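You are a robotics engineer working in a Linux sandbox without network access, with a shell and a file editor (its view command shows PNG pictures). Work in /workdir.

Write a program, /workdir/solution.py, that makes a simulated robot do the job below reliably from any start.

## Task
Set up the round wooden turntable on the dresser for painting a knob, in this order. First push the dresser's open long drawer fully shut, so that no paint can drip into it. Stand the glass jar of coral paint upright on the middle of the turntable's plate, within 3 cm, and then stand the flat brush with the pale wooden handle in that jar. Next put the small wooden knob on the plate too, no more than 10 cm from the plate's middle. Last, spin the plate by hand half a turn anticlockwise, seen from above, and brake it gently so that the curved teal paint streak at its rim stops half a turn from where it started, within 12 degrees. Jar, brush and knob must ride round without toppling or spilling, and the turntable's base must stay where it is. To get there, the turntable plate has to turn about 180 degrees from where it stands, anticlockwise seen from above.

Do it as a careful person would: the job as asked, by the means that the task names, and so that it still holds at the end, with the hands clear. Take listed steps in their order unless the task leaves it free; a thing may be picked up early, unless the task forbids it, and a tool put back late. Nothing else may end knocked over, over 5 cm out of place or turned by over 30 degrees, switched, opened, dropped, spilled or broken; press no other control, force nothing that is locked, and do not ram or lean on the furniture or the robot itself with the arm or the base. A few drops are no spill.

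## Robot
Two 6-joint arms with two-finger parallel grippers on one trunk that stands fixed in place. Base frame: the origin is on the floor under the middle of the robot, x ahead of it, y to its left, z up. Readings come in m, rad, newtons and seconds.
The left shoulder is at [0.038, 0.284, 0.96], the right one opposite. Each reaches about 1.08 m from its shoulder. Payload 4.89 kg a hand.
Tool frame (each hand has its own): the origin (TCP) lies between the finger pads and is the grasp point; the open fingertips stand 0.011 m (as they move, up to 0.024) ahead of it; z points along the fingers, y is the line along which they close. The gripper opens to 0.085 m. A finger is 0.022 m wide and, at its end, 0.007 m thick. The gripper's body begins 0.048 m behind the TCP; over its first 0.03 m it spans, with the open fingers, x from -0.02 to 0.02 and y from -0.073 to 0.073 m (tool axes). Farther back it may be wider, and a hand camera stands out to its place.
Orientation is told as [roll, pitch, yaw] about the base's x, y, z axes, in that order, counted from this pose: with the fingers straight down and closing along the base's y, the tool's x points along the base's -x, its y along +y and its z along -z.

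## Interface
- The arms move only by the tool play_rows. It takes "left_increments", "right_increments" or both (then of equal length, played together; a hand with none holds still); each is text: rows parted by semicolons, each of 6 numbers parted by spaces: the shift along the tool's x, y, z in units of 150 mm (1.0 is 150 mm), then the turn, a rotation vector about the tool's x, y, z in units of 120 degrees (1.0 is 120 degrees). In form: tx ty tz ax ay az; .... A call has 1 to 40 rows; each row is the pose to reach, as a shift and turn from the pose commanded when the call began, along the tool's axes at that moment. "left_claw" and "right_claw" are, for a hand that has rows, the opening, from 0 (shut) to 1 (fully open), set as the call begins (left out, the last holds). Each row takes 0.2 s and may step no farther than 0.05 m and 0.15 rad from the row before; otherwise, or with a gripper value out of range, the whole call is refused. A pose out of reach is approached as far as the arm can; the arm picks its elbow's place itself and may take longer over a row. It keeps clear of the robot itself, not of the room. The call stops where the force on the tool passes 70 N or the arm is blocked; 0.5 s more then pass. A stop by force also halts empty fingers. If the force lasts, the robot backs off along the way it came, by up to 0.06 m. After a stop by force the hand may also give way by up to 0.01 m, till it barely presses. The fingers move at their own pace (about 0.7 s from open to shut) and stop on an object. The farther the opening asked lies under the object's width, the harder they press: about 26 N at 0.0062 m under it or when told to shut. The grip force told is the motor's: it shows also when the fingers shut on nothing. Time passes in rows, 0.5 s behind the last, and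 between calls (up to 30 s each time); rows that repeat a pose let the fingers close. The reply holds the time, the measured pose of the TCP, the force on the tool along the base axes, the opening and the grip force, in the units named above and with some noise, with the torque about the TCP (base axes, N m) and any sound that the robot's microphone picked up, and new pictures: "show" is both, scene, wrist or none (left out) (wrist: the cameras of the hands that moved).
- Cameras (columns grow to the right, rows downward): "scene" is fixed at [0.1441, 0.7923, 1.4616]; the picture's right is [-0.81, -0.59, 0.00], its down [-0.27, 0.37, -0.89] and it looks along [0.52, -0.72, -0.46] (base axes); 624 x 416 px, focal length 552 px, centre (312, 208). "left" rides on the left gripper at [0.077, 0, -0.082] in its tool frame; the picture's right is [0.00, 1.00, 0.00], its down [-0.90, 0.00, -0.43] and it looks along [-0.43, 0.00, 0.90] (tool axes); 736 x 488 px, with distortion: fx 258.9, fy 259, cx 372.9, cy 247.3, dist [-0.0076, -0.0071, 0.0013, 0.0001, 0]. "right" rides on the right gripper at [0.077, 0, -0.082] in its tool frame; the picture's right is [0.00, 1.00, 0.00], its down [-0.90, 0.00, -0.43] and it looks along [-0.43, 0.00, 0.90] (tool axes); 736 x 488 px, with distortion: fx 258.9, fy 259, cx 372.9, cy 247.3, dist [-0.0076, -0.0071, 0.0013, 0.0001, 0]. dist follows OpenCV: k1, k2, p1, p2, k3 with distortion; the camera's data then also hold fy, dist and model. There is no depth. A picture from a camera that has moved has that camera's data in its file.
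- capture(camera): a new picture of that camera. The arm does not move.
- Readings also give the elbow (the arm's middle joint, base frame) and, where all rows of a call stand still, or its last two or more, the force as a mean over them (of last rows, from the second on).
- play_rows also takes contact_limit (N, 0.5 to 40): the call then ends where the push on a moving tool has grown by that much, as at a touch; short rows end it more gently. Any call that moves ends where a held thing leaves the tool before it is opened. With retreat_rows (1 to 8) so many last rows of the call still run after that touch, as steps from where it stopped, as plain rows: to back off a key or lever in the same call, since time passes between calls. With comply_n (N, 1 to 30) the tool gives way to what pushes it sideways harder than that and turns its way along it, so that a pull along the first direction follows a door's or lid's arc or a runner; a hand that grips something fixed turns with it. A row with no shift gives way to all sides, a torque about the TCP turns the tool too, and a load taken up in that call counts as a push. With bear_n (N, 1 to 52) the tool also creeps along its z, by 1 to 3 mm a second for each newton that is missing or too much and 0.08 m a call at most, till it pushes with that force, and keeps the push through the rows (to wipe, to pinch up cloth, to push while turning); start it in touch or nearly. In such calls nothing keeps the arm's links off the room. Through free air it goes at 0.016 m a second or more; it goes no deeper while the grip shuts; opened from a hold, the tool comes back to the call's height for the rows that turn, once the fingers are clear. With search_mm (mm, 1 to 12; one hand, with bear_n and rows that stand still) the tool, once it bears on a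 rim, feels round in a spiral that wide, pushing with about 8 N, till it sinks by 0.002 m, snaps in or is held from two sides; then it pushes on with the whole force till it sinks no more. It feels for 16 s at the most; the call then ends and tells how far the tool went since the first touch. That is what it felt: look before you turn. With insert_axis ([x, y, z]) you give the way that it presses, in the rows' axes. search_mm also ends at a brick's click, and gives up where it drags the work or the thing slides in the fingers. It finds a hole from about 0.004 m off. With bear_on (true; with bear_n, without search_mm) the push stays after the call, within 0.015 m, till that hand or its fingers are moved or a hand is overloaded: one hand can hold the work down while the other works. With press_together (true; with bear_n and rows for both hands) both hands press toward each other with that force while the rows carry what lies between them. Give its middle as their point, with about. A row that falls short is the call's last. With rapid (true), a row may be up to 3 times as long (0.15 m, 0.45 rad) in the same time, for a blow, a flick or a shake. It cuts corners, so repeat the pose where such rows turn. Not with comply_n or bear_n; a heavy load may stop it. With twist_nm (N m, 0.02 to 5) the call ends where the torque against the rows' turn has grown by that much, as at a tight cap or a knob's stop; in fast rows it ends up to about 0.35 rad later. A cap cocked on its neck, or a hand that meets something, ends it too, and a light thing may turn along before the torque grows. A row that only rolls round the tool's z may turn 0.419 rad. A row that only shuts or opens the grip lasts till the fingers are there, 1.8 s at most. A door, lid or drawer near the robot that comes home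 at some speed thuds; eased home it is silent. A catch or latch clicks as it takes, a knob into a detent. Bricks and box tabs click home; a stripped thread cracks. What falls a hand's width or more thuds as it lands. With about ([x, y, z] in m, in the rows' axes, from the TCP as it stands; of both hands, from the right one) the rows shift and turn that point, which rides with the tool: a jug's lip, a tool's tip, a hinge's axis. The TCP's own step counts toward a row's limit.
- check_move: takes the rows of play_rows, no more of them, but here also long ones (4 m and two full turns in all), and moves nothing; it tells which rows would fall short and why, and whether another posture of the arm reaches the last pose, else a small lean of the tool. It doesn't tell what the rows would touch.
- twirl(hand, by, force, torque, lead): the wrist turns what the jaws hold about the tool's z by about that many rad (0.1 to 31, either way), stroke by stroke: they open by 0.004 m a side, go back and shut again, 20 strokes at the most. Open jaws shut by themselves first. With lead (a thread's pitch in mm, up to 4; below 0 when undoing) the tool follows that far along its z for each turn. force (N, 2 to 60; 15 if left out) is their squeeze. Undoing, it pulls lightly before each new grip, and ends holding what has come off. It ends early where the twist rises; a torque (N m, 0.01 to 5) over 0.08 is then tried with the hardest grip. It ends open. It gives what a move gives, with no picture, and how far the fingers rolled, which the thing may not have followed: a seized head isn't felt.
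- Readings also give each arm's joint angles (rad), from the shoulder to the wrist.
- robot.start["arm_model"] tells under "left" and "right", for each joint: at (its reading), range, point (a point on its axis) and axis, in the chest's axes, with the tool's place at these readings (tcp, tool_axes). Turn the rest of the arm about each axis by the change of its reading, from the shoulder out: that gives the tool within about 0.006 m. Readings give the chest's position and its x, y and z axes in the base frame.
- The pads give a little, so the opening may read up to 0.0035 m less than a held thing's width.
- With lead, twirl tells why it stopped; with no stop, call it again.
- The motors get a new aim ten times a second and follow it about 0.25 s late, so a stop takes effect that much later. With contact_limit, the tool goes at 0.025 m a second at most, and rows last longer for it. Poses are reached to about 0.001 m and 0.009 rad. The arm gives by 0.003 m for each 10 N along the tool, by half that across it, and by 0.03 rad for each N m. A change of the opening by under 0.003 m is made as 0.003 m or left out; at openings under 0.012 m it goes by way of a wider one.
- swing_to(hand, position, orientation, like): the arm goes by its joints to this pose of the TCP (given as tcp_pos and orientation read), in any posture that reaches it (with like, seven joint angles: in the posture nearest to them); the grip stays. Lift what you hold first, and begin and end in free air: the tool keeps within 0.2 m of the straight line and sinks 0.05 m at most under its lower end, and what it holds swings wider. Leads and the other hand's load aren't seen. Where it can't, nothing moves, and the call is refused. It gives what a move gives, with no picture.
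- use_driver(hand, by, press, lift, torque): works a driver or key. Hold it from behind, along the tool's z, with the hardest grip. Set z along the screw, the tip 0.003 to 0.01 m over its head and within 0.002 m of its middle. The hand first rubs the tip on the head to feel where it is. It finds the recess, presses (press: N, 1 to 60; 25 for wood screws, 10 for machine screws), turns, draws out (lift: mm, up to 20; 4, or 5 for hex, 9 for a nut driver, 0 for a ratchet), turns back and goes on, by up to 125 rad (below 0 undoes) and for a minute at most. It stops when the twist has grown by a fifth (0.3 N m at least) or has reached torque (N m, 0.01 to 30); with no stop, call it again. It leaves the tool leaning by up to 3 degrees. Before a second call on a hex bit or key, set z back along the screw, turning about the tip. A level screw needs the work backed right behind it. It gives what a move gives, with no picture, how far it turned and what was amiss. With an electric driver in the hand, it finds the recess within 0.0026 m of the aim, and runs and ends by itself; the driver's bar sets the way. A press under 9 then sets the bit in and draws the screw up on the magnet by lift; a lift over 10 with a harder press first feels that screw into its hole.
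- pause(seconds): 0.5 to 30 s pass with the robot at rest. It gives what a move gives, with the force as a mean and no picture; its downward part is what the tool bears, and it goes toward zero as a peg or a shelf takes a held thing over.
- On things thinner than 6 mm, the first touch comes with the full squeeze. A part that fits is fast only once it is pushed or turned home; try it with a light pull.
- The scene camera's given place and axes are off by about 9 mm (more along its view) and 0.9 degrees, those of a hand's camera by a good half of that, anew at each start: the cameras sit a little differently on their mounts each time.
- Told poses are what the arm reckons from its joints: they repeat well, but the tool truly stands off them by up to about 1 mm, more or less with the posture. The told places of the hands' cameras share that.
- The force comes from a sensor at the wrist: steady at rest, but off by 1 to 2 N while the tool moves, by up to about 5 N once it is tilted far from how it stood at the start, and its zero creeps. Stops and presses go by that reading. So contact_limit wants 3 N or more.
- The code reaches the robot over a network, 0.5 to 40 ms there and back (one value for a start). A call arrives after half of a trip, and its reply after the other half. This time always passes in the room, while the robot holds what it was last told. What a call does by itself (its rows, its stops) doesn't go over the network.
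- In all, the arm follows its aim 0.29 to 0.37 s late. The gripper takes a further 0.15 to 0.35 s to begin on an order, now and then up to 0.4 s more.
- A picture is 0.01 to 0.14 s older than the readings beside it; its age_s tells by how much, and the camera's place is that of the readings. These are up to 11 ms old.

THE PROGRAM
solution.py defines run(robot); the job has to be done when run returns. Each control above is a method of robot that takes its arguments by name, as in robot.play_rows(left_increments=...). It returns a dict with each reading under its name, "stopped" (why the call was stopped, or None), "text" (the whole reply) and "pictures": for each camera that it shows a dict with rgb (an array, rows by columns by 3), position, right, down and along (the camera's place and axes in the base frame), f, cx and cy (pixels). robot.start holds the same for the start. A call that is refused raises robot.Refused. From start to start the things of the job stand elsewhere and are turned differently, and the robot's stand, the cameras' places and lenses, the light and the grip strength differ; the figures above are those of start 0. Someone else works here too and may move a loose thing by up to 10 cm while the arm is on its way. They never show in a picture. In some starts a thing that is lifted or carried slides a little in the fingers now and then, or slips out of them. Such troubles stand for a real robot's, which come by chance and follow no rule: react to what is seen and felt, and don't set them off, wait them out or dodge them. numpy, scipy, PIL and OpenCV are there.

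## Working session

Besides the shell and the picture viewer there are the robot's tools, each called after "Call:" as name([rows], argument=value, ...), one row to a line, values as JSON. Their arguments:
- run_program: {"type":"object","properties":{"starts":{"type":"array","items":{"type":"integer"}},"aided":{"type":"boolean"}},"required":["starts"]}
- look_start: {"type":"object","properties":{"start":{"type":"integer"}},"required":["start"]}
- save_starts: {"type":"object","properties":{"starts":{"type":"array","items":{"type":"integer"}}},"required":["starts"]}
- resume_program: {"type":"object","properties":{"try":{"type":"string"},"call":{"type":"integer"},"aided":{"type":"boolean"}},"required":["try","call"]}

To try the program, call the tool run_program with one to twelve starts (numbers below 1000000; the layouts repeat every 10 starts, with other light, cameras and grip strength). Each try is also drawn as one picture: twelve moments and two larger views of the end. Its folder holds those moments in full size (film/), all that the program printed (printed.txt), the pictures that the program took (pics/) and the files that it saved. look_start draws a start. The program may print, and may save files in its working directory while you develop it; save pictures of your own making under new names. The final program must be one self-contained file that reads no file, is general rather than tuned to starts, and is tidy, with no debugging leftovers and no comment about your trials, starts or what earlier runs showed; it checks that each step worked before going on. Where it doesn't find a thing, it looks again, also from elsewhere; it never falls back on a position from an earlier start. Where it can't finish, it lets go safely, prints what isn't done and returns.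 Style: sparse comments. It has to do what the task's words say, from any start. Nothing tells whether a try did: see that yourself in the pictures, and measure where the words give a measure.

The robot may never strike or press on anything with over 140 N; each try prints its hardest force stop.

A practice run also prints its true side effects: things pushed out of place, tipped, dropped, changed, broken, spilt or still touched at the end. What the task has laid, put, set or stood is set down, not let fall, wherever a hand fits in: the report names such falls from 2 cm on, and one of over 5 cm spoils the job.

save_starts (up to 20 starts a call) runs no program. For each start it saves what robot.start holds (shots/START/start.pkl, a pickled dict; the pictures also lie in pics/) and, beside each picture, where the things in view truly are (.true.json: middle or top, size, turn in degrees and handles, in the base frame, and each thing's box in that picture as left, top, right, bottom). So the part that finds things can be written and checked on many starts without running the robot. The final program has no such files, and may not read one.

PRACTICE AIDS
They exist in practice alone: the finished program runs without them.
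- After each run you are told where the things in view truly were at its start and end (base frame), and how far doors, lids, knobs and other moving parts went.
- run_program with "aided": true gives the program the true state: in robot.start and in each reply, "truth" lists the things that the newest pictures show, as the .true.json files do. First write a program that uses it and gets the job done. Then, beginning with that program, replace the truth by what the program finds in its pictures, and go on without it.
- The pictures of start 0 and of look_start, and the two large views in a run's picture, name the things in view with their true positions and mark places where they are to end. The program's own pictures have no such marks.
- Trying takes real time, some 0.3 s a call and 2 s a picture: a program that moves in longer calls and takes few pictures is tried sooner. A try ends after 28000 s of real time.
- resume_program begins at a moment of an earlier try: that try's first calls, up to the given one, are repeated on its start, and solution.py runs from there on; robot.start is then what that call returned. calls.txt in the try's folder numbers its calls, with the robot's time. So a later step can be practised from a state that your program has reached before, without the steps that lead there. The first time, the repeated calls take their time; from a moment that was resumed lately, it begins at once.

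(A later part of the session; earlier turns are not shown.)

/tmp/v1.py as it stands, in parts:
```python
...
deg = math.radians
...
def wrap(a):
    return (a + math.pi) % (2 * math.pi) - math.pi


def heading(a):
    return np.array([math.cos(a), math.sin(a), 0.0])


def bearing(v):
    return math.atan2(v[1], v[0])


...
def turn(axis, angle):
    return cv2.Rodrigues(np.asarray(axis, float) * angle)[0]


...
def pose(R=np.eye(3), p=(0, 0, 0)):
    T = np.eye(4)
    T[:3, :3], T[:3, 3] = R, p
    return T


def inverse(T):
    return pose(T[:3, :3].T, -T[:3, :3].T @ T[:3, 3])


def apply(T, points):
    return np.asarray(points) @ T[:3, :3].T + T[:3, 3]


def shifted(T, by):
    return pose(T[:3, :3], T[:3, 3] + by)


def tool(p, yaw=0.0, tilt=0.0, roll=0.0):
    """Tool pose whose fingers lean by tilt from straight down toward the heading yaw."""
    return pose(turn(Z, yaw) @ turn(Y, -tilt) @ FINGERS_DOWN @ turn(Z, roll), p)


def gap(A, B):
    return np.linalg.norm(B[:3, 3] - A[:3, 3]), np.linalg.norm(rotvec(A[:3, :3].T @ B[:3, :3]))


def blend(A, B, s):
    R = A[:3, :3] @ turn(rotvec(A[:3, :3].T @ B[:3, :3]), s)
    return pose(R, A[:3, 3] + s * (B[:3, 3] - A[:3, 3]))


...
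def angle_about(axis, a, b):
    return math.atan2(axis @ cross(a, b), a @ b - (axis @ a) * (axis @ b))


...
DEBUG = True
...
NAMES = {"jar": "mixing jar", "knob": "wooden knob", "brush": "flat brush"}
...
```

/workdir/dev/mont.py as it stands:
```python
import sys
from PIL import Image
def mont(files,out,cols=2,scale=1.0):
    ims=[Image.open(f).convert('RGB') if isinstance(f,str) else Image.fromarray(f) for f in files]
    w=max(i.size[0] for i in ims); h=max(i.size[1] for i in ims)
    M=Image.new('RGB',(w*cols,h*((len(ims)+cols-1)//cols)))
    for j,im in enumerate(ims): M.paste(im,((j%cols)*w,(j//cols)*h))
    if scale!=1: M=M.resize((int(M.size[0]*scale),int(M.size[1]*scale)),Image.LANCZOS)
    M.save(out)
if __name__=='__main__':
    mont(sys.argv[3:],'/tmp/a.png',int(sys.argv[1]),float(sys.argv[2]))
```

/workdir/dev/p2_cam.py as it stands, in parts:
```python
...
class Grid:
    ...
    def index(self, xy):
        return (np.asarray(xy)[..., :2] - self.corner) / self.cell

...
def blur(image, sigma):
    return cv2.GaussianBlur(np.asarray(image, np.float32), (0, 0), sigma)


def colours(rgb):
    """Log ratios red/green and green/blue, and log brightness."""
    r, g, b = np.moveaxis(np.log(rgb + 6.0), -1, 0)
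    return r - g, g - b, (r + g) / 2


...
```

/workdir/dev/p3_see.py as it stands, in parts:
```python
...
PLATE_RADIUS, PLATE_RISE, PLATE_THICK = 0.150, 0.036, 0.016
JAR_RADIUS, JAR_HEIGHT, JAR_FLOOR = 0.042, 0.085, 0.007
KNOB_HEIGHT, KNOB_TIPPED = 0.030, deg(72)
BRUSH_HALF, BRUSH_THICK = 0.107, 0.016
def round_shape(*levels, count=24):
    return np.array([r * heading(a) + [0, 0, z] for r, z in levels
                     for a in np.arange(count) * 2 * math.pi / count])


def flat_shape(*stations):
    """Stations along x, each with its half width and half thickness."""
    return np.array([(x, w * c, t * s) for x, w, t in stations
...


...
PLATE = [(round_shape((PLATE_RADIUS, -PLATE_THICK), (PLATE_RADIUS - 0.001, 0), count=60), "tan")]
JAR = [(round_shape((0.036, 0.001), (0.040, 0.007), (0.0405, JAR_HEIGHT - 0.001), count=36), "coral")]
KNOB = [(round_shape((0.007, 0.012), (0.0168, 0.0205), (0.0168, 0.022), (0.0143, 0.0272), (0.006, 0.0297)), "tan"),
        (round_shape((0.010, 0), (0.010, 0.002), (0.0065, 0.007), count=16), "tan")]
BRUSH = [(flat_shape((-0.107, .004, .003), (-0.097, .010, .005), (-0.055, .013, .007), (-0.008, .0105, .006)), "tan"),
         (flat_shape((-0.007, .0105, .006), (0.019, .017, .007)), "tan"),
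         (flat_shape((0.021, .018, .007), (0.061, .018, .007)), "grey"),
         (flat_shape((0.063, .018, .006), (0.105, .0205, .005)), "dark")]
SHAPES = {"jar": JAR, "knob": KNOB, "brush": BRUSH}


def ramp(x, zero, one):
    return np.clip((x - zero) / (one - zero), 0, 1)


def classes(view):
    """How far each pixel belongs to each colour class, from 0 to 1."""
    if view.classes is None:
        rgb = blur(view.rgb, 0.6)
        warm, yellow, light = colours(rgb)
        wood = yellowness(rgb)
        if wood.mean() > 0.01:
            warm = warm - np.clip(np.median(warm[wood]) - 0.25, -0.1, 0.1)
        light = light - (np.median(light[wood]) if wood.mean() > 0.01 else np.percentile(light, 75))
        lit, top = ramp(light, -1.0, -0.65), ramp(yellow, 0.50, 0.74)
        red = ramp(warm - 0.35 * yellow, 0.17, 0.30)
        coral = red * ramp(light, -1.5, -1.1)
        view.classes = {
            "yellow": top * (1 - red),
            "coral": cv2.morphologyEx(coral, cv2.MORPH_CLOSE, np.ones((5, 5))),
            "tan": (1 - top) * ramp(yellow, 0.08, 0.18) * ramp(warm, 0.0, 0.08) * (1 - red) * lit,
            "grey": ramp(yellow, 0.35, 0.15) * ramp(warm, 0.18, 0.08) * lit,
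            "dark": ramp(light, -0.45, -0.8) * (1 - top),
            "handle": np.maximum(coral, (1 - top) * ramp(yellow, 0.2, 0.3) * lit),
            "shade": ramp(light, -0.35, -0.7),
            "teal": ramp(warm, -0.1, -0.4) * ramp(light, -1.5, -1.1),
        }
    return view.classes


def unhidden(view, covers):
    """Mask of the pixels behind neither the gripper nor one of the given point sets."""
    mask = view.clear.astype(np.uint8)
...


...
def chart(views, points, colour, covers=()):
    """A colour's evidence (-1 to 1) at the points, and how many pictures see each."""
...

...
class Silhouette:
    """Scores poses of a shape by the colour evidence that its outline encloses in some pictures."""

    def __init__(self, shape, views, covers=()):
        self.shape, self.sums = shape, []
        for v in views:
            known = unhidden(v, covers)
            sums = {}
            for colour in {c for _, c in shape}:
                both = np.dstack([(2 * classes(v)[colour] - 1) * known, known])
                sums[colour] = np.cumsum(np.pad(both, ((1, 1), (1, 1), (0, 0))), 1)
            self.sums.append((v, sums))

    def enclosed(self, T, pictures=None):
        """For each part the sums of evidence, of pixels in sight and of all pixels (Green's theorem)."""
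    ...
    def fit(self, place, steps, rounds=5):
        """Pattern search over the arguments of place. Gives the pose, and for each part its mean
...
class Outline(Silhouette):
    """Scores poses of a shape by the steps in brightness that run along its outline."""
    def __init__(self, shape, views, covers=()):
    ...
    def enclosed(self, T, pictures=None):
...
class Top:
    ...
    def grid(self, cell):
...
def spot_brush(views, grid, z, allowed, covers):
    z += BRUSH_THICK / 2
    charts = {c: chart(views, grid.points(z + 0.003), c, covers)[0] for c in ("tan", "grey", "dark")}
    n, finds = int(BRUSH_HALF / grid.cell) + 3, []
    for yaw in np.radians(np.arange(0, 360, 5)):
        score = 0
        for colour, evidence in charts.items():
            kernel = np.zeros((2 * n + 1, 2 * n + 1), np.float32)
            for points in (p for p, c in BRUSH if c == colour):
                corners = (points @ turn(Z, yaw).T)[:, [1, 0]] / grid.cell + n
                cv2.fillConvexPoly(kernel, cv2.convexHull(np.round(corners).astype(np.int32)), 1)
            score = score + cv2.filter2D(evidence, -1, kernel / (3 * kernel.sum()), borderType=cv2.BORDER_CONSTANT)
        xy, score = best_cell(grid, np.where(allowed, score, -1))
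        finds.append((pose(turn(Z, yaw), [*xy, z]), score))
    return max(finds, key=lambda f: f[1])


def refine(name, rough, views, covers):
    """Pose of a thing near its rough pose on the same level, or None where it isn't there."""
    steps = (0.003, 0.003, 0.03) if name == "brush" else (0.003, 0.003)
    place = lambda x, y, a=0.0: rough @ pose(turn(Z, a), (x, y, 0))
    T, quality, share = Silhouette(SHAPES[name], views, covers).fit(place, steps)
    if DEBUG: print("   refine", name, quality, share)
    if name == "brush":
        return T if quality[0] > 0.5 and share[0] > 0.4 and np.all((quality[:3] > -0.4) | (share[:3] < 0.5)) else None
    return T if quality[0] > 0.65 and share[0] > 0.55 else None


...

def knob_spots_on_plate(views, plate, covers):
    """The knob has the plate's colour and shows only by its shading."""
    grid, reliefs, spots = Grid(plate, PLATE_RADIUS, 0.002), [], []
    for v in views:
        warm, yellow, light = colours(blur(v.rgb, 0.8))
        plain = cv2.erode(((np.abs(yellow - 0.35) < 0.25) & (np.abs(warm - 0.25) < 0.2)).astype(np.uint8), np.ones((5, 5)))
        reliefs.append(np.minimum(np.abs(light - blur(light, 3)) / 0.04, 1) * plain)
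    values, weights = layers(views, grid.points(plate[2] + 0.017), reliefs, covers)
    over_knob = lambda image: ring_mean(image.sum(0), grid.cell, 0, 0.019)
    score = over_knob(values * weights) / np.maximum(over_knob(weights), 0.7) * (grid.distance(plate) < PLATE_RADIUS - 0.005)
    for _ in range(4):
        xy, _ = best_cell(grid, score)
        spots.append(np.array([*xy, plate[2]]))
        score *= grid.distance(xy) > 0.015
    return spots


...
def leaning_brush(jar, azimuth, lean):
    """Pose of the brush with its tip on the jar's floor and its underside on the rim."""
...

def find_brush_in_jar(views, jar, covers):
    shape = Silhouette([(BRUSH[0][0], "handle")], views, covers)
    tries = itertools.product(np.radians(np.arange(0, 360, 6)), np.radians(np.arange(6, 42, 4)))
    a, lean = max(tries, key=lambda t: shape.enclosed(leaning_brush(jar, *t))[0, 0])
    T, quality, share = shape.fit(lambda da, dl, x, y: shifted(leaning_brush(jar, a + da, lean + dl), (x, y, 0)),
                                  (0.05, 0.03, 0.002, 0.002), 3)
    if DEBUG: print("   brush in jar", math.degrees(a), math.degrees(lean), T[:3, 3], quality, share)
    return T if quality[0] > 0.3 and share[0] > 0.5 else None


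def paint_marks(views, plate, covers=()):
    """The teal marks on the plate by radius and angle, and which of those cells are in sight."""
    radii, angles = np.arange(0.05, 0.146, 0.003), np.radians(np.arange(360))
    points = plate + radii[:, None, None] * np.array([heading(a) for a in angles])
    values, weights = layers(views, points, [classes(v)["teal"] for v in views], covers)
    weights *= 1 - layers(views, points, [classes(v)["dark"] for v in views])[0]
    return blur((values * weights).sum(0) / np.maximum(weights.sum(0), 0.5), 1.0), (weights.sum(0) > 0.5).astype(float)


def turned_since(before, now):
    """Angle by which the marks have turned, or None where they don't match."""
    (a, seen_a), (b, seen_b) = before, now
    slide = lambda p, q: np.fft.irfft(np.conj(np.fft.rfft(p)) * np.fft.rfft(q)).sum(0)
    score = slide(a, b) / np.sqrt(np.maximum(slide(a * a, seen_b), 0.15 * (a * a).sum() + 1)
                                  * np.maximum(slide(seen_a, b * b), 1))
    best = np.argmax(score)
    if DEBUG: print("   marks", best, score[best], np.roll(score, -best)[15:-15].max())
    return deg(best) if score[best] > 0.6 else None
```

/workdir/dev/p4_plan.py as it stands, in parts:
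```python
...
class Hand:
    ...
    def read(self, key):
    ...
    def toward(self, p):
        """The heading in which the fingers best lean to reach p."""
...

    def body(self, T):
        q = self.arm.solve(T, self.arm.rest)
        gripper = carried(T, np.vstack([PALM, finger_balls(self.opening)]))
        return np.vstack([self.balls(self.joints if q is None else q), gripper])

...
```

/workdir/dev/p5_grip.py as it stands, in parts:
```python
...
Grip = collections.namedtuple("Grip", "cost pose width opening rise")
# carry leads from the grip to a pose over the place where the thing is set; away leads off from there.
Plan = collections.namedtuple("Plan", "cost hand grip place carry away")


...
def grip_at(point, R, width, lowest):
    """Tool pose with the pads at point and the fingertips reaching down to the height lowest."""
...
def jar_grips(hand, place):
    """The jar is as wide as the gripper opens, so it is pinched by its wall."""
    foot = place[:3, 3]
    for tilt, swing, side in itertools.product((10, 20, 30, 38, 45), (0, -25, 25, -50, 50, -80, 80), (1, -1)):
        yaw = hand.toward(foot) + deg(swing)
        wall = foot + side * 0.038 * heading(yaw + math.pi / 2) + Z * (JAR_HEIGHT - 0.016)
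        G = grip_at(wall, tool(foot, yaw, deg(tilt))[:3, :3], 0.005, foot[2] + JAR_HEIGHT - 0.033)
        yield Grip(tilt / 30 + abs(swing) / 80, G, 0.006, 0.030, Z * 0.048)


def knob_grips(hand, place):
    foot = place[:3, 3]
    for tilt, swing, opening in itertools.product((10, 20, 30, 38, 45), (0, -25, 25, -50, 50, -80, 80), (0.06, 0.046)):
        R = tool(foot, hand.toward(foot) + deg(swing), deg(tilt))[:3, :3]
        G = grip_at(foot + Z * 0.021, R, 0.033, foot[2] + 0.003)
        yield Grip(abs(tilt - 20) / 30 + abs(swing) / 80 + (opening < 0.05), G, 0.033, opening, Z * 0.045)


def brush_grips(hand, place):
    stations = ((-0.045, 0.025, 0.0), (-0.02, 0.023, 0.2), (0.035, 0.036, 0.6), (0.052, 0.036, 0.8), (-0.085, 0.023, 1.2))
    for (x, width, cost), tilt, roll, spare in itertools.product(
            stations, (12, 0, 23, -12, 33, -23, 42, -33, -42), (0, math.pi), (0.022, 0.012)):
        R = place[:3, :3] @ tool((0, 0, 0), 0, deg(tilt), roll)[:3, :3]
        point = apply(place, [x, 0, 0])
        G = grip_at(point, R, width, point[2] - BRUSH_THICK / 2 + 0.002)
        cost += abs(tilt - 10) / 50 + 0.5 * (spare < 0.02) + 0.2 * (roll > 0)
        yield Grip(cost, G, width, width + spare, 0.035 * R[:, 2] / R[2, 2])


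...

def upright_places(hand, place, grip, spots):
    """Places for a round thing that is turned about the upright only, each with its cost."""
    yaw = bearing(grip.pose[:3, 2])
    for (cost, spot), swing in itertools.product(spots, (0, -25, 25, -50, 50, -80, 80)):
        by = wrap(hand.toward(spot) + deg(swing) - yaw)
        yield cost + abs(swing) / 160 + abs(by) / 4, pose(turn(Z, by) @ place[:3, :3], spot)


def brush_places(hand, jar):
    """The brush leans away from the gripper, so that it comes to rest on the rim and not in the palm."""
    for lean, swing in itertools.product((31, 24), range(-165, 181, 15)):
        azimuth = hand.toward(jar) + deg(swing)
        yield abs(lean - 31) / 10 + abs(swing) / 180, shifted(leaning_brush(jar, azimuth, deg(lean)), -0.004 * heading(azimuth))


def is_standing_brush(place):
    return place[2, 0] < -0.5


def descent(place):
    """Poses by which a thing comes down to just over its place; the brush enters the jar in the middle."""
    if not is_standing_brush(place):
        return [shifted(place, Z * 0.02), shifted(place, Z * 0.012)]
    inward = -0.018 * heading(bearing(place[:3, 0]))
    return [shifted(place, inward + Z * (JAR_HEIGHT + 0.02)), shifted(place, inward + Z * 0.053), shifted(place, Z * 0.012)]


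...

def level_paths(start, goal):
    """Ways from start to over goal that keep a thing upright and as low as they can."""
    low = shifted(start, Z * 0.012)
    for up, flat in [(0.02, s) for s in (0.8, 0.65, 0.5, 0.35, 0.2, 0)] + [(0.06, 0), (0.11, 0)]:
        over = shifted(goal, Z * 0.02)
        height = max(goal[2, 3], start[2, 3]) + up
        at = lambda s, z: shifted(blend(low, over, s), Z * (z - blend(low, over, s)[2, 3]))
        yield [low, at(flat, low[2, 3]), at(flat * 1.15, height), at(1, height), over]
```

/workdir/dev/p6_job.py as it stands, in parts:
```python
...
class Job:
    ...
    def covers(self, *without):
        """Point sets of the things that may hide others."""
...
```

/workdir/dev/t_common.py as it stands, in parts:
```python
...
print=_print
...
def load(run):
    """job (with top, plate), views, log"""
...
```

```bash
cd /workdir/dev; cp -r /workdir/dev /workdir/dev_ctx3a; python3 - <<'E'
s=open('p3_see.py').read()
s=s.replace('''            "handle": np.maximum(coral, (1 - top) * ramp(yellow, 0.2, 0.3) * lit),
''','')
s=s.replace('''        }
    return view.classes''','''        }
        view.classes["drab"] = np.minimum(view.classes["grey"] + view.classes["dark"], 1 - view.classes["teal"])
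    return view.classes''')
s=s.replace('''         (flat_shape((0.021, .018, .007), (0.061, .018, .007)), "grey"),
         (flat_shape((0.063, .018, .006), (0.105, .0205, .005)), "dark")]''','''         (flat_shape((0.021, .018, .007), (0.061, .018, .007)), "drab"),
         (flat_shape((0.063, .018, .006), (0.105, .0205, .005)), "drab")]''')
s=s.replace('''            for points in (p for p, c in BRUSH if c == colour):''','''            for points, _ in parts[colour]:''')
s=s.replace('''    charts = {c: chart(views, grid.points(z + 0.003), c, covers)[0] for c in ("tan", "grey", "dark")}''','''    parts = {"tan": BRUSH[:2], "grey": BRUSH[2:3], "dark": BRUSH[3:]}
    charts = {c: chart(views, grid.points(z + 0.003), c, covers)[0] for c in parts}''')
old=s[s.index("def refine("):s.index("def knob_spots_on_plate(")]
new='''def fit_jar(rough, views, covers):
    """Pose of the jar near its rough pose, or None where it isn't there."""
    T, quality, share = Silhouette(JAR, views, covers).fit(lambda x, y: shifted(rough, (x, y, 0)), (0.003, 0.003))
    if DEBUG: print("   fit jar", quality, share)
    return T if quality[0] > 0.65 and share[0] > 0.5 else None


def propped_brush(middle, yaw, plate):
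    """Pose of the brush that lies on the plate, or from its rim down to the top."""
    along = np.linspace(-BRUSH_HALF, BRUSH_HALF, 109)
    over = along[np.linalg.norm((middle + along[:, None] * heading(yaw) - plate)[:, :2], axis=1) < PLATE_RADIUS]
    rim = min(over, key=abs, default=BRUSH_HALF)
    slope = PLATE_RISE / (rim + math.copysign(BRUSH_HALF, rim)) if abs(rim) > 0.001 else 0.0
    return pose(turn(Z, yaw) @ turn(Y, -math.asin(slope)), [*middle[:2], plate[2] + BRUSH_THICK / 2 - slope * rim])


def fit_brush(rough, views, covers, plate):
    """Pose of the lying brush near its rough pose, or None where it isn't there."""
    def place(x, y, a):
        T = rough @ pose(turn(Z, a), (x, y, 0))
        return propped_brush(T[:3, 3], bearing(T[:3, 0]), plate) if rough[2, 3] > plate[2] - 0.02 else T

    T, quality, share = Silhouette(BRUSH, views, covers).fit(place, (0.003, 0.003, 0.03))
    if DEBUG: print("   fit brush", quality, share)
    return T if quality[0] > 0.5 and share[0] > 0.4 and np.all((quality[2:] > 0.3) | (share[2:] < 0.5)) else None


def knob_pose(middle, yaw, tilt):
    """Pose of the knob that rests with its middle over a point, its head tilted toward yaw."""
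    return resting("knob", turn(Z, yaw) @ turn(Y, tilt), middle)


def fit_knob(spots, views, covers, attitudes=KNOB_ATTITUDES):
    """Pose of the knob near one of the spots, in one of the attitudes (yaw and tilt), or None."""
    outline, colour = Outline(KNOB, views, covers, spots[0]), Silhouette(KNOB[:1], views, covers)
    offsets = [np.array([x, y, 0]) for x, y in itertools.product(np.linspace(-0.006, 0.006, 5), repeat=2)]
    support = lambda T: outline.enclosed(T)[:, 0].sum()
    tries = [max(((spot + by, *attitude) for by in offsets), key=lambda t: support(knob_pose(*t)))
             for spot in spots for attitude in attitudes]
    fits = [outline.fit(lambda x, y, a: knob_pose(middle + (x, y, 0), yaw + a * math.sin(tilt), tilt), (0.0015, 0.0015, 0.15), 3)
            for middle, yaw, tilt in sorted(tries, key=lambda t: -support(knob_pose(*t)))[:5]]
    T, quality, share = max(fits, key=lambda f: support(f[0]))
    tan, known, _ = colour.enclosed(T)[0]
    if DEBUG: print("   fit knob", quality, share, tan / max(known, 1), [(round(math.degrees(math.acos(f[0][2, 2]))), round(support(f[0]))) for f in fits])
    return T if quality[0] > 0.15 and share[0] > 0.55 and tan > 0.3 * known else None


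'''
s=s.replace(old,new)
s=s.replace('''SHAPES = {"jar": JAR, "knob": KNOB, "brush": BRUSH}
''','''SHAPES = {"jar": JAR, "knob": KNOB, "brush": BRUSH}
POINTS = {name: np.vstack([points for points, _ in shape]) for name, shape in SHAPES.items()}
# The knob stands, stands on its head or lies on its side: yaw and tilt of its axis.
KNOB_ATTITUDES = [(0, 0), (0, math.pi), *((deg(a), KNOB_TIPPED) for a in range(0, 360, 30))]


def resting(name, R, spot):
    """Pose with rotation R in which a thing rests with its middle over the spot."""
    points = POINTS[name]
    middle = R[:, 2] * (points[:, 2].min() + points[:, 2].max()) / 2
    return pose(R, spot - (*middle[:2], (points @ R[2]).min()))


def spot_under(name, T):
    points = POINTS[name]
    middle = apply(T, Z * (points[:, 2].min() + points[:, 2].max()) / 2)
    return np.array([*middle[:2], apply(T, points)[:, 2].min()])
''')
s=s.replace("JAR = [(round_shape((0.036, 0.001),","JAR = [(round_shape((0.0355, 0),")
s=s.replace('''    def __init__(self, shape, views, covers=()):
        self.shape, self.sums = shape, []
        for v in views:
            down, right = np.gradient(blur(colours(v.rgb)[2] + 0.2 * classes(v)["tan"], 1.0))
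            self.sums.append((v, np.dstack([right, down, unhidden(v, covers)])))
''','''    def __init__(self, shape, views, covers, near):
        self.shape, self.sums = shape, []
        for v in views:
            sigma = max(1.0, 0.0007 * v.f[0] / np.linalg.norm(v.eye - near))
            down, right = np.gradient(blur(colours(v.rgb)[2] + 0.2 * classes(v)["tan"], sigma) * sigma)
            self.sums.append((v, np.dstack([right, down, unhidden(v, covers)]).astype(np.float32)))
''')
old=s[s.index("def find_brush_in_jar("):s.index("def paint_marks(")]
new='''def find_brush_in_jar(views, jar, covers):
    """The brush takes on the paint's colour when it is dipped."""
    shape = Silhouette([(BRUSH[0][0], "coral")], views, covers)
    tries = itertools.product(np.radians(np.arange(0, 360, 6)), np.radians(np.arange(6, 42, 4)))
    a, lean = max(tries, key=lambda t: shape.enclosed(leaning_brush(jar, *t))[0, 0])
    T, quality, share = shape.fit(lambda da, dl, x, y: shifted(leaning_brush(jar, a + da, lean + dl), (x, y, 0)),
                                  (0.05, 0.03, 0.002, 0.002), 3)
    if DEBUG: print("   brush in jar", math.degrees(a), math.degrees(lean), T[:3, 3], quality, share)
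    return T if quality[0] > 0.3 and share[0] > 0.3 and is_standing_brush(T) else None


def is_standing_brush(place):
    return place[2, 0] < -0.5


def find_in_hand(name, tcp, held, views, covers):
    """Pose of a thing that may have slid and turned between the pads since it was gripped, or None."""
    pads, shape = pose(p=(0, 0, 0.014)), Silhouette(SHAPES[name], views, covers)
    place = lambda x, z, a: tcp @ pads @ pose(turn(Y, a), (x, 0, z)) @ inverse(held @ pads)
    tries = itertools.product((0, -0.012, 0.012), (0, -0.012, 0.012), np.radians(np.arange(-60, 61, 4)))
    first = max(tries, key=lambda t: shape.enclosed(place(*t))[:, 0].sum())
    T, quality, share = shape.fit(lambda *by: place(*np.add(first, by)), (0.004, 0.004, 0.04), 4)
    if DEBUG: print("   in hand", first, quality, share)
    return T if quality[-1] > 0.3 and share[-1] > 0.4 else None


'''
s=s.replace(old,new)
open('p3_see.py','w').write(s)

s=open('p4_plan.py').read()
s=s.replace('''    def body(self, T):''','''    def covers(self):
        """Point sets that enclose the gripper."""
        y = float(self.read("opening")) / 2
        boxes = [(0.012, y + 0.011, -0.01, 0.026), (0.016, y + 0.035, -0.09, -0.01), (0.045, 0.045, -0.25, -0.07)]
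        return [apply(self.aim, list(itertools.product((-x, x), (-y, y), z))) for x, y, *z in boxes]

    def body(self, T):''')
open('p4_plan.py','w').write(s)

s=open('p5_grip.py').read()
s=s.replace('''def is_standing_brush(place):
    return place[2, 0] < -0.5


''','')
old=s[s.index("def knob_grips("):s.index("def brush_grips(")]
new='''def knob_grips(hand, place):
    """The fingers close across the head, square to the knob's axis."""
    head, floor = apply(place, Z * 0.021), spot_under("knob", place)[2]
    ways = [(abs(swing) / 80, hand.toward(head) + deg(swing)) for swing in SWINGS]
    if abs(place[2, 2]) < 0.7:
        ways = [(0, bearing(place[:3, 2] * sign)) for sign in (1, -1)]
    rolls = (0,) if place[2, 2] > 0.7 else (0, math.pi)
    for (cost, yaw), tilt, roll, opening in itertools.product(ways, TILTS, rolls, (0.06, 0.046)):
        G = grip_at(head, tool(head, yaw, deg(tilt), roll)[:3, :3], 0.033, floor + 0.003)
        yield Grip(cost + abs(tilt - 20) / 30 + (opening < 0.05), G, 0.033, opening, Z * 0.045)


'''
s=s.replace(old,new)
s=s.replace("itertools.product((10, 20, 30, 38, 45), (0, -25, 25, -50, 50, -80, 80), (1, -1))","itertools.product(TILTS, SWINGS, (1, -1))")
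s=s.replace('''# carry leads from the grip to a pose over the place where the thing is set; away leads off from there.
Plan = collections.namedtuple("Plan", "cost hand grip place carry away")
''','''# legs lead from the grip to a pose over the place where the thing is set; away leads off from there.
Plan = collections.namedtuple("Plan", "cost hand grip place legs away")
# Degrees by which the fingers may lean, and by which they may turn from the arm's own heading.
TILTS, SWINGS = (10, 20, 30, 38, 45), (0, -25, 25, -50, 50, -80, 80)
''')
old=s[s.index("def upright_places("):s.index("def brush_places(")]
new='''def round_places(name, hand, place, grip, spots, tilt=0.0):
    """Places on the spots, each with its cost, at which a round thing's axis has the given tilt."""
    closing = grip.pose[:3, 1]
    for wanted in {tilt, -tilt}:
        R = turn(closing, wrap(wanted - angle_about(closing, Z, place[:3, 2])))
        fingers = R @ grip.pose[:3, 2]
        swings = SWINGS if R.trace() > 2.8 and not tilt else range(-150, 181, 30)
        for (cost, spot), swing in itertools.product(spots if fingers[2] < -0.6 else [], swings):
            by = wrap(hand.toward(spot) + deg(swing) - bearing(fingers))
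            yield cost + abs(swing) / 160 + abs(by) / 4, resting(name, turn(Z, by) @ R @ place[:3, :3], spot)


'''
s=s.replace(old,new)
s=s.replace("inward + Z * (JAR_HEIGHT + 0.02))","inward + Z * (JAR_HEIGHT + 0.03))")
old=s[s.index("def level_paths("):]
new='''def level_paths(start, goal):
    """Ways from start to over goal that keep a thing upright and low: along, up and across."""
    low, over = shifted(start, Z * 0.012), shifted(goal, Z * 0.02)
    at = lambda s, z: shifted(blend(low, over, s), Z * (z - blend(low, over, s)[2, 3]))
    for up, flat in [(0.02, s) for s in (0.8, 0.65, 0.5, 0.35, 0.2, 0)] + [(0.06, 0), (0.11, 0)]:
        height = max(goal[2, 3], start[2, 3]) + up
        yield [[low, at(flat, low[2, 3])], [at(flat, height)], [at(1, height), over]]
'''
s=s.replace(old,new)
open('p5_grip.py','w').write(s)
E
cat > t7.py <<'E'
from t_common import *
runs=['010_start%d'%s for s in (11,15,20,22,23,24,26,27,28,29,31,35)]+['009_start%d'%s for s in (0,1,2,4,6,8,9)]
for r in runs:
    j,V,L=load(r); n=len(L); out=[r]
    for k in range(n):
        c=L[k]['caller']; h=[(a,v) for a,v in L[k]['holds'].items() if v[0]]
        if h and ((h[0][1][0]=='jar' and c[-1]=='check_hold') or c[-2:]==['check_hold','watch']):
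            name,grip,aim=h[0][1]; hand=j.hands[h[0][0]=='right']; hand.aim=aim; hand.readings[hand.name+'_opening']=.025
            T=find_in_hand(name,aim,grip,[V[k]],hand.covers() if name=='brush' else []); t=L[k]['truth'].get(NAMES[name]) or L[k-1]['truth'][NAMES[name]]
            if T is None: out.append(name+' None'); continue
            d=gap(T,aim@inverse(grip))
            out.append('%s err %s tilt %.0f/%d change %.0fmm %.0fd'%(name,((apply(T,Z*.0425*(name=='jar'))-t['centre'])*1000).round(0).astype(int),math.degrees(math.acos(T[2,2])),t['tilt'],d[0]*1000,math.degrees(d[1])))
    print(' | '.join(out))
print()
for r in runs:
    j,V,L=load(r); n=len(L); out=[r]
    for ks in ([k for k in range(n) if 'set_jar' in L[k]['caller']][-2:],[k for k in range(n) if 'stand_brush' in L[k]['caller']][-2:],[n-2,n-1]):
        t=L[ks[0]]['truth']; jar=np.array(t['mixing jar']['centre'])-Z*.0425; j.places={'jar':pose(p=jar)}; vs=[V[k] for k in ks]
        T=find_brush_in_jar(vs,jar,j.covers('plate')); J=fit_jar(pose(p=jar+(.003,.002,0)),vs,[])
        out.append(('None' if T is None else str(((T[:3,3]-t['flat brush']['centre'])*1000).round(0).astype(int)))+' J'+('None' if J is None else '%.0f'%(np.linalg.norm(J[:3,3]-jar)*1000)))
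    print(' | '.join(out))
E
python3 t7.py; grep "in hand" /tmp/trace.txt | sed 's/np.float64//' | cut -c1-130 | head -8;  grep "brush in jar" /tmp/trace.txt | awk '{print $(NF-1),$NF}' | paste - - - | column -t
```

```text
   in hand (0, 0, np.float64(0.0)) [0.8755] [0.7401]
   in hand (0, 0, np.float64(0.0)) [0.7499 8.9525 0.8415 0.8806] [ 0.7449 -0.0005  0.1804  1.    ]
   in hand (0, 0, np.float64(0.0)) [1.0593 0.69   0.5723 0.8809] [0.2704 0.96   1.0001 1.    ]
010_start11 | jar err [1 0 3] tilt 7/2 change 4mm 7d | brush err [-2  2  1] tilt 0/0 change 1mm 0d | brush err [0 0 1] tilt 60/59 change 2mm 1d
   in hand (0, 0, np.float64(0.06981317007977318)) [0.8738] [0.8834]
   in hand (0, 0, np.float64(0.06981317007977318)) [0.51   0.8688 0.705  0.9179] [0.3534 0.5021 0.7213 1.001 ]
   in hand (0, 0, np.float64(0.0)) [0.982  0.8196 0.4532 0.701 ] [0.3318 0.9788 1.0004 0.9999]
010_start15 | jar err [ 0 -1  0] tilt 5/1 change 5mm 5d | brush err [ 0 -2 -1] tilt 3/5 change 4mm 3d | brush err [-2  1 -4] tilt 60/60 change 3mm 1d
   in hand (0, 0, np.float64(0.13962634015954636)) [0.849] [0.8949]
   in hand (0, 0, np.float64(0.0)) [0.8779 0.811  0.0673 0.648 ] [0.4649 1.0003 1.     1.0001]
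010_start20 | jar err [-1  1  0] tilt 6/1 change 8mm 6d | brush err [-2 -1 -3] tilt 58/59 change 4mm 1d
   in hand (0, 0, np.float64(0.06981317007977318)) [0.8801] [0.7659]
   in hand (-0.012, 0, np.float64(0.0)) [ 0.8798  0.5802 -0.1107  0.4922] [0.5326 0.3124 0.764  0.9997]
010_start22 | jar err [-2  1  1] tilt 0/0 change 3mm 0d | brush err [-4 -3 -8] tilt 59/59 change 10mm 0d
   in hand (0, 0, np.float64(0.0)) [0.8805] [0.7361]
   in hand (-0.012, 0, np.float64(0.06981317007977318)) [ 0.9702  0.884  -0.3299  0.3683] [0.4106 0.9554 0.9999 1.0003]
010_start23 | jar err [-4 -1  1] tilt 0/3 change 1mm 0d | brush err [-4 -3 -6] tilt 63/64 change 8mm 4d
   in hand (0, 0, np.float64(0.06981317007977318)) [0.8515] [0.7683]
   in hand (-0.012, 0, np.float64(0.0)) [0.6545 0.6018 0.0566 0.5409] [0.4819 0.9536 1.0002 0.9998]
010_start24 | jar err [0 0 1] tilt 9/0 change 7mm 9d | brush err [-3  0 -4] tilt 58/59 change 6mm 1d
   in hand (0, 0, np.float64(0.06981317007977318)) [0.8882] [0.7336]
   in hand (0, 0, np.float64(0.0)) [0.9219 0.8791 0.6073 1.3182] [1.0004 1.0021 0.2757 0.005 ]
   in hand (-0.012, 0, np.float64(0.0)) [ 1.0147  0.6986 -0.1474  0.3999] [0.3182 0.9996 0.9999 1.0002]
010_start26 | jar err [-1  1  2] tilt 3/0 change 4mm 3d | brush None | brush err [ -6  -6 -17] tilt 60/59 change 19mm 1d
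   in hand (0, 0, np.float64(0.0)) [0.9012] [0.7873]
   in hand (-0.012, 0, np.float64(0.0)) [0.9253 0.7221 0.1772 0.7822] [0.4206 0.9886 1.     1.0002]
010_start27 | jar err [0 0 1] tilt 0/0 change 2mm 0d | brush err [-4 -1 -5] tilt 60/59 change 7mm 1d
   in hand (-0.012, 0, np.float64(0.2792526803190927)) [0.825] [0.7608]
   in hand (-0.012, 0.012, np.float64(0.20943951023931956)) [ 0.9284  0.8189 -0.1898  0.3818] [0.4671 1.     1.0002 0.9997]
010_start28 | jar err [ 2 -1  4] tilt 12/3 change 4mm 12d | brush err [ -5   0 -14] tilt 71/71 change 23mm 12d
   in hand (0, 0, np.float64(0.0)) [0.8742] [0.7501]
   in hand (-0.012, 0, np.float64(0.20943951023931956)) [ 0.91    0.7454 -0.0665  0.5508] [0.3577 0.9998 1.     1.    ]
010_start29 | jar err [-3  1  3] tilt 3/0 change 4mm 3d | brush err [ -5   4 -19] tilt 68/68 change 24mm 9d
   in hand (-0.012, 0, np.float64(0.2792526803190927)) [0.8673] [0.7943]
   in hand (-0.012, -0.012, np.float64(-0.13962634015954636)) [0.7693 0.172  0.7846 0.9998] [0.3513 0.1187 1.     1.    ]
   in hand (0, 0, np.float64(0.0)) [1.5212 0.6658 0.4939 0.8465] [0.2447 0.9718 0.9997 0.9998]
010_start31 | jar err [ 5 -2  4] tilt 12/0 change 5mm 12d | brush err [ 19 -35  19] tilt 13/0 change 40mm 13d | brush err [-1 -1  5] tilt 58/59 change 6mm 1d
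   in hand (0, 0, np.float64(0.06981317007977318)) [0.9003] [0.8835]
   in hand (0, 0, np.float64(0.0)) [0.8052 0.6966 0.7679 0.9605] [0.3527 0.4982 0.5963 0.9974]
   in hand (-0.012, 0, np.float64(0.2792526803190927)) [ 1.1363  0.7326 -0.2578  0.4517] [0.3092 0.9997 0.9999 1.    ]
010_start35 | jar err [-1  0  2] tilt 3/1 change 5mm 3d | brush err [ 0 -5 -1] tilt 0/0 change 6mm 0d | brush err [ -5  -1 -11] tilt 72/72 change 15mm 13d
   in hand (0, 0, np.float64(0.13962634015954636)) [0.8366] [0.8747]
009_start0 | jar err [ 1 -1  2] tilt 8/1 change 7mm 8d
   in hand (0, 0, np.float64(0.0)) [0.9083] [0.7381]
009_start1 | jar err [-3  1  2] tilt 1/1 change 3mm 1d
   in hand (0, 0, np.float64(0.06981317007977318)) [0.8912] [0.7494]
009_start2 | jar err [-1 -1  3] tilt 4/0 change 5mm 4d
   in hand (0, 0, np.float64(0.0)) [0.8431] [0.805]
009_start4 | jar err [ 1 -1  1] tilt 7/0 change 4mm 7d
   in hand (0, 0, np.float64(0.0)) [0.8751] [0.7825]
009_start6 | jar err [-1  0  2] tilt 3/2 change 2mm 3d
   in hand (0, 0, np.float64(0.06981317007977318)) [0.8481] [0.7736]
009_start8 | jar err [-1  1  2] tilt 9/1 change 6mm 9d
   in hand (0, 0, np.float64(0.0)) [0.8648] [0.7882]
009_start9 | jar err [-2  1  2] tilt 0/0 change 1mm 0d

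   brush in jar 234.0 38.0 [ 0.6839 -0.097   1.0295] [-0.8459] [0.5516]
   fit jar [0.9333] [1.]
   brush in jar 348.0 38.0 [ 0.7496 -0.0566  1.0364] [1.0014] [0.7344]
   fit jar [0.8772] [1.]
   brush in jar 348.0 38.0 [ 0.7496 -0.0566  1.0364] [1.0014] [0.7344]
   fit jar [0.8772] [1.]
010_start11 | None J0 | [2 1 2] J0 | [2 1 2] J0
   brush in jar 228.00000000000003 38.0 [ 0.7434 -0.0626  1.0205] [-0.8593] [0.3901]
   fit jar [0.9599] [1.]
   brush in jar 6.000000000000001 38.0 [0.7985 0.0029 1.0354] [0.9719] [0.7483]
   fit jar [0.9317] [1.]
   brush in jar 6.000000000000001 38.0 [0.7985 0.0029 1.0354] [0.9719] [0.7483]
   fit jar [0.9317] [1.]
010_start15 | None J1 | [ 0 -1  1] J1 | [ 0 -1  1] J1
   brush in jar 234.0 38.0 [ 0.6842 -0.0486  1.03  ] [-0.8116] [0.4717]
   fit jar [0.9498] [1.]
   brush in jar 24.000000000000004 38.0 [0.744  0.0172 1.0359] [0.916] [0.7418]
   fit jar [0.9396] [1.]
   brush in jar 204.0 38.0 [ 0.6787 -0.0182  1.0359] [0.7223] [0.7993]
   fit jar [0.976] [1.]
010_start20 | None J1 | [3 0 2] J1 | [ 1 -2  2] J1
   brush in jar 228.00000000000003 38.0 [ 0.6952 -0.1085  1.0257] [4.0084] [-0.0159]
   fit jar [0.9584] [1.]
   brush in jar 36.0 38.0 [0.7921 0.0273 1.0325] [0.9695] [0.9227]
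   fit jar [0.9531] [1.]
   brush in jar 216.0 38.0 [ 0.7309 -0.0184  1.0359] [0.6524] [0.8107]
   fit jar [0.9632] [1.]
010_start22 | None J2 | [ 3  5 -1] J2 | [0 3 2] J3
   brush in jar 222.0 38.0 [ 0.7278 -0.1179  1.03  ] [-0.3847] [0.0885]
   fit jar [0.9429] [1.]
   brush in jar 36.0 38.0 [0.7912 0.0195 1.035 ] [0.8013] [0.7944]
   fit jar [0.9331] [1.]
   brush in jar 216.0 38.0 [ 0.7262 -0.0211  1.034 ] [0.66] [0.7477]
   fit jar [0.9411] [1.]
010_start23 | None J2 | [-3 -1  0] J2 | [ 0 -1  0] J2
   brush in jar 228.00000000000003 38.0 [ 0.6534 -0.0605  1.0279] [32.6405] [-0.0123]
   fit jar [0.9145] [1.]
   brush in jar 324.0 38.0 [0.7419 0.0299 1.0359] [0.7538] [0.8001]
   fit jar [0.8534] [1.]
   brush in jar 144.0 38.0 [0.6783 0.0687 1.0359] [0.6285] [0.8432]
   fit jar [0.9544] [1.]
010_start24 | None J0 | [1 0 1] J1 | [-1  0  1] J2
   brush in jar 234.0 38.0 [ 0.637  -0.0655  1.0289] [-0.7174] [0.2086]
   fit jar [0.9717] [1.]
   brush in jar 36.0 38.0 [0.6905 0.0246 1.035 ] [0.7813] [0.8239]
   fit jar [0.9642] [1.]
   brush in jar 216.0 38.0 [ 0.6303 -0.0202  1.035 ] [0.727] [0.6722]
   fit jar [0.934] [1.]
010_start26 | None J1 | [1 2 1] J1 | [0 2 1] J1
   brush in jar 228.00000000000003 38.0 [ 0.6386 -0.0496  1.0279] [-0.8515] [0.5123]
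   fit jar [0.9602] [1.]
   brush in jar 6.000000000000001 38.0 [0.6965 0.0047 1.0359] [0.8176] [0.8163]
   fit jar [0.9108] [1.]
   brush in jar 192.00000000000003 38.0 [ 0.6233 -0.0099  1.0359] [0.6037] [0.8475]
   fit jar [0.9349] [1.]
010_start27 | None J1 | [0 0 2] J0 | [-1 -5  2] J2
   brush in jar 234.0 38.0 [ 0.6402 -0.0273  1.035 ] [-0.8621] [0.4517]
   fit jar [0.9455] [1.]
   brush in jar 12.000000000000002 38.0 [0.7017 0.0089 1.0359] [0.8831] [0.7871]
   fit jar [0.9193] [1.]
   brush in jar 192.00000000000003 38.0 [ 0.6184 -0.0087  1.0359] [0.5737] [0.7982]
   fit jar [0.9546] [1.]
010_start28 | None J2 | [1 1 2] J1 | [-1 -2  2] J2
   brush in jar 228.00000000000003 38.0 [ 0.69   -0.0469  1.0279] [-0.9475] [0.2819]
   fit jar [0.9604] [1.]
   brush in jar 324.0 38.0 [ 0.7398 -0.0239  1.034 ] [0.9859] [0.9359]
   fit jar [0.9111] [1.]
   brush in jar 144.0 38.0 [0.6799 0.0223 1.0359] [0.7013] [0.7877]
   fit jar [0.9769] [1.]
010_start29 | None J0 | [ 1 -1 -1] J0 | [-1  0  1] J1
   brush in jar 234.0 38.0 [ 0.6838 -0.0886  1.0368] [-0.764] [0.4127]
   fit jar [0.9328] [1.]
   brush in jar 354.0 38.0 [ 0.7466 -0.0539  1.0359] [0.9652] [0.7408]
   fit jar [0.88] [1.]
   brush in jar 354.0 38.0 [ 0.7466 -0.0539  1.0359] [0.9652] [0.7408]
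   fit jar [0.88] [1.]
010_start31 | None J2 | [0 1 2] J2 | [0 1 2] J2
   brush in jar 228.00000000000003 38.0 [ 0.7313 -0.0457  1.0295] [-0.8734] [0.4622]
   fit jar [0.9613] [1.]
   brush in jar 6.000000000000001 38.0 [0.7975 0.0039 1.0368] [0.9713] [0.7353]
   fit jar [0.9119] [1.]
   brush in jar 192.00000000000003 38.0 [ 0.7246 -0.006   1.0359] [0.6869] [0.7792]
   fit jar [0.9382] [1.]
010_start35 | None J1 | [ 1 -2  3] J1 | [1 0 2] J1
   brush in jar 234.0 38.0 [ 0.6811 -0.0755  1.033 ] [-0.7715] [0.2749]
   fit jar [0.9518] [1.]
   brush in jar 24.000000000000004 38.0 [0.7438 0.0201 1.0364] [0.9179] [0.7814]
   fit jar [0.9428] [1.]
   brush in jar 210.00000000000003 38.0 [ 0.6777 -0.0224  1.0359] [0.6247] [0.7226]
   fit jar [0.9886] [1.]
009_start0 | None J2 | [3 1 1] J1 | [-1 -3  1] J0
   brush in jar 234.0 38.0 [ 0.6863 -0.0928  1.032 ] [-1.0124] [0.3131]
   fit jar [0.9422] [1.]
   brush in jar 354.0 38.0 [ 0.7482 -0.0557  1.0359] [0.9213] [0.7493]
   fit jar [0.8891] [1.]
   brush in jar 168.0 38.0 [ 0.671  -0.0416  1.0359] [0.6409] [0.8067]
   fit jar [0.961] [1.]
009_start1 | None J2 | [0 0 2] J1 | [-1  3  2] J2
   brush in jar 228.00000000000003 38.0 [ 0.739  -0.1041  1.0234] [-0.4628] [0.1189]
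   fit jar [0.9625] [1.]
   brush in jar 36.0 38.0 [0.7906 0.0213 1.0359] [0.8113] [0.8522]
   fit jar [0.9574] [1.]
   brush in jar 216.0 38.0 [ 0.7324 -0.0226  1.0335] [0.5719] [0.7044]
   fit jar [0.962] [1.]
009_start2 | None J1 | [2 0 2] J1 | [ 1 -2  0] J1
   brush in jar 126.0 38.0 [0.6927 0.0816 1.0377] [-1.] [0.6857]
   fit jar [0.9437] [1.]
   brush in jar 324.0 38.0 [0.74   0.0299 1.0359] [0.7785] [0.7947]
   fit jar [0.8989] [1.]
   brush in jar 144.0 38.0 [0.6803 0.0709 1.0364] [0.709] [0.8744]
   fit jar [0.9787] [1.]
009_start4 | None J1 | [0 0 2] J1 | [0 1 2] J0
   brush in jar 119.99999999999999 38.0 [0.6828 0.162  1.0521] [4.7202] [-0.0044]
   fit jar [0.9785] [1.]
   brush in jar 119.99999999999999 38.0 [0.661  0.1631 1.0508] [11.5398] [-0.0111]
   fit jar [0.9827] [1.]
   brush in jar 119.99999999999999 38.0 [0.6613 0.1605 1.0529] [6.0188] [-0.0053]
   fit jar [0.9297] [1.]
009_start6 | None J1 | None J1 | None J1
   brush in jar 228.00000000000003 38.0 [ 0.6244 -0.1388  1.0466] [0.8447] [0.2191]
   fit jar [0.95] [1.]
   brush in jar 12.000000000000002 38.0 [0.7006 0.0071 1.0354] [0.9271] [0.7658]
   fit jar [0.9248] [1.]
   brush in jar 186.0 38.0 [ 0.6206 -0.0038  1.0359] [0.5882] [0.7871]
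   fit jar [0.9496] [1.]
009_start8 | None J1 | [3 1 1] J0 | [-1  0  2] J0
   brush in jar 228.00000000000003 38.0 [ 0.6962 -0.0641  1.0234] [-0.8604] [0.5307]
   fit jar [0.9493] [1.]
   brush in jar 324.0 38.0 [ 0.7453 -0.0264  1.033 ] [0.9861] [0.9213]
   fit jar [0.8923] [1.]
   brush in jar 144.0 38.0 [0.6794 0.0244 1.034 ] [0.804] [0.8001]
   fit jar [0.9624] [1.]
009_start9 | None J1 | [ 3 -5 -2] J1 | [ 1  4 -1] J2bash: column: command not found
```

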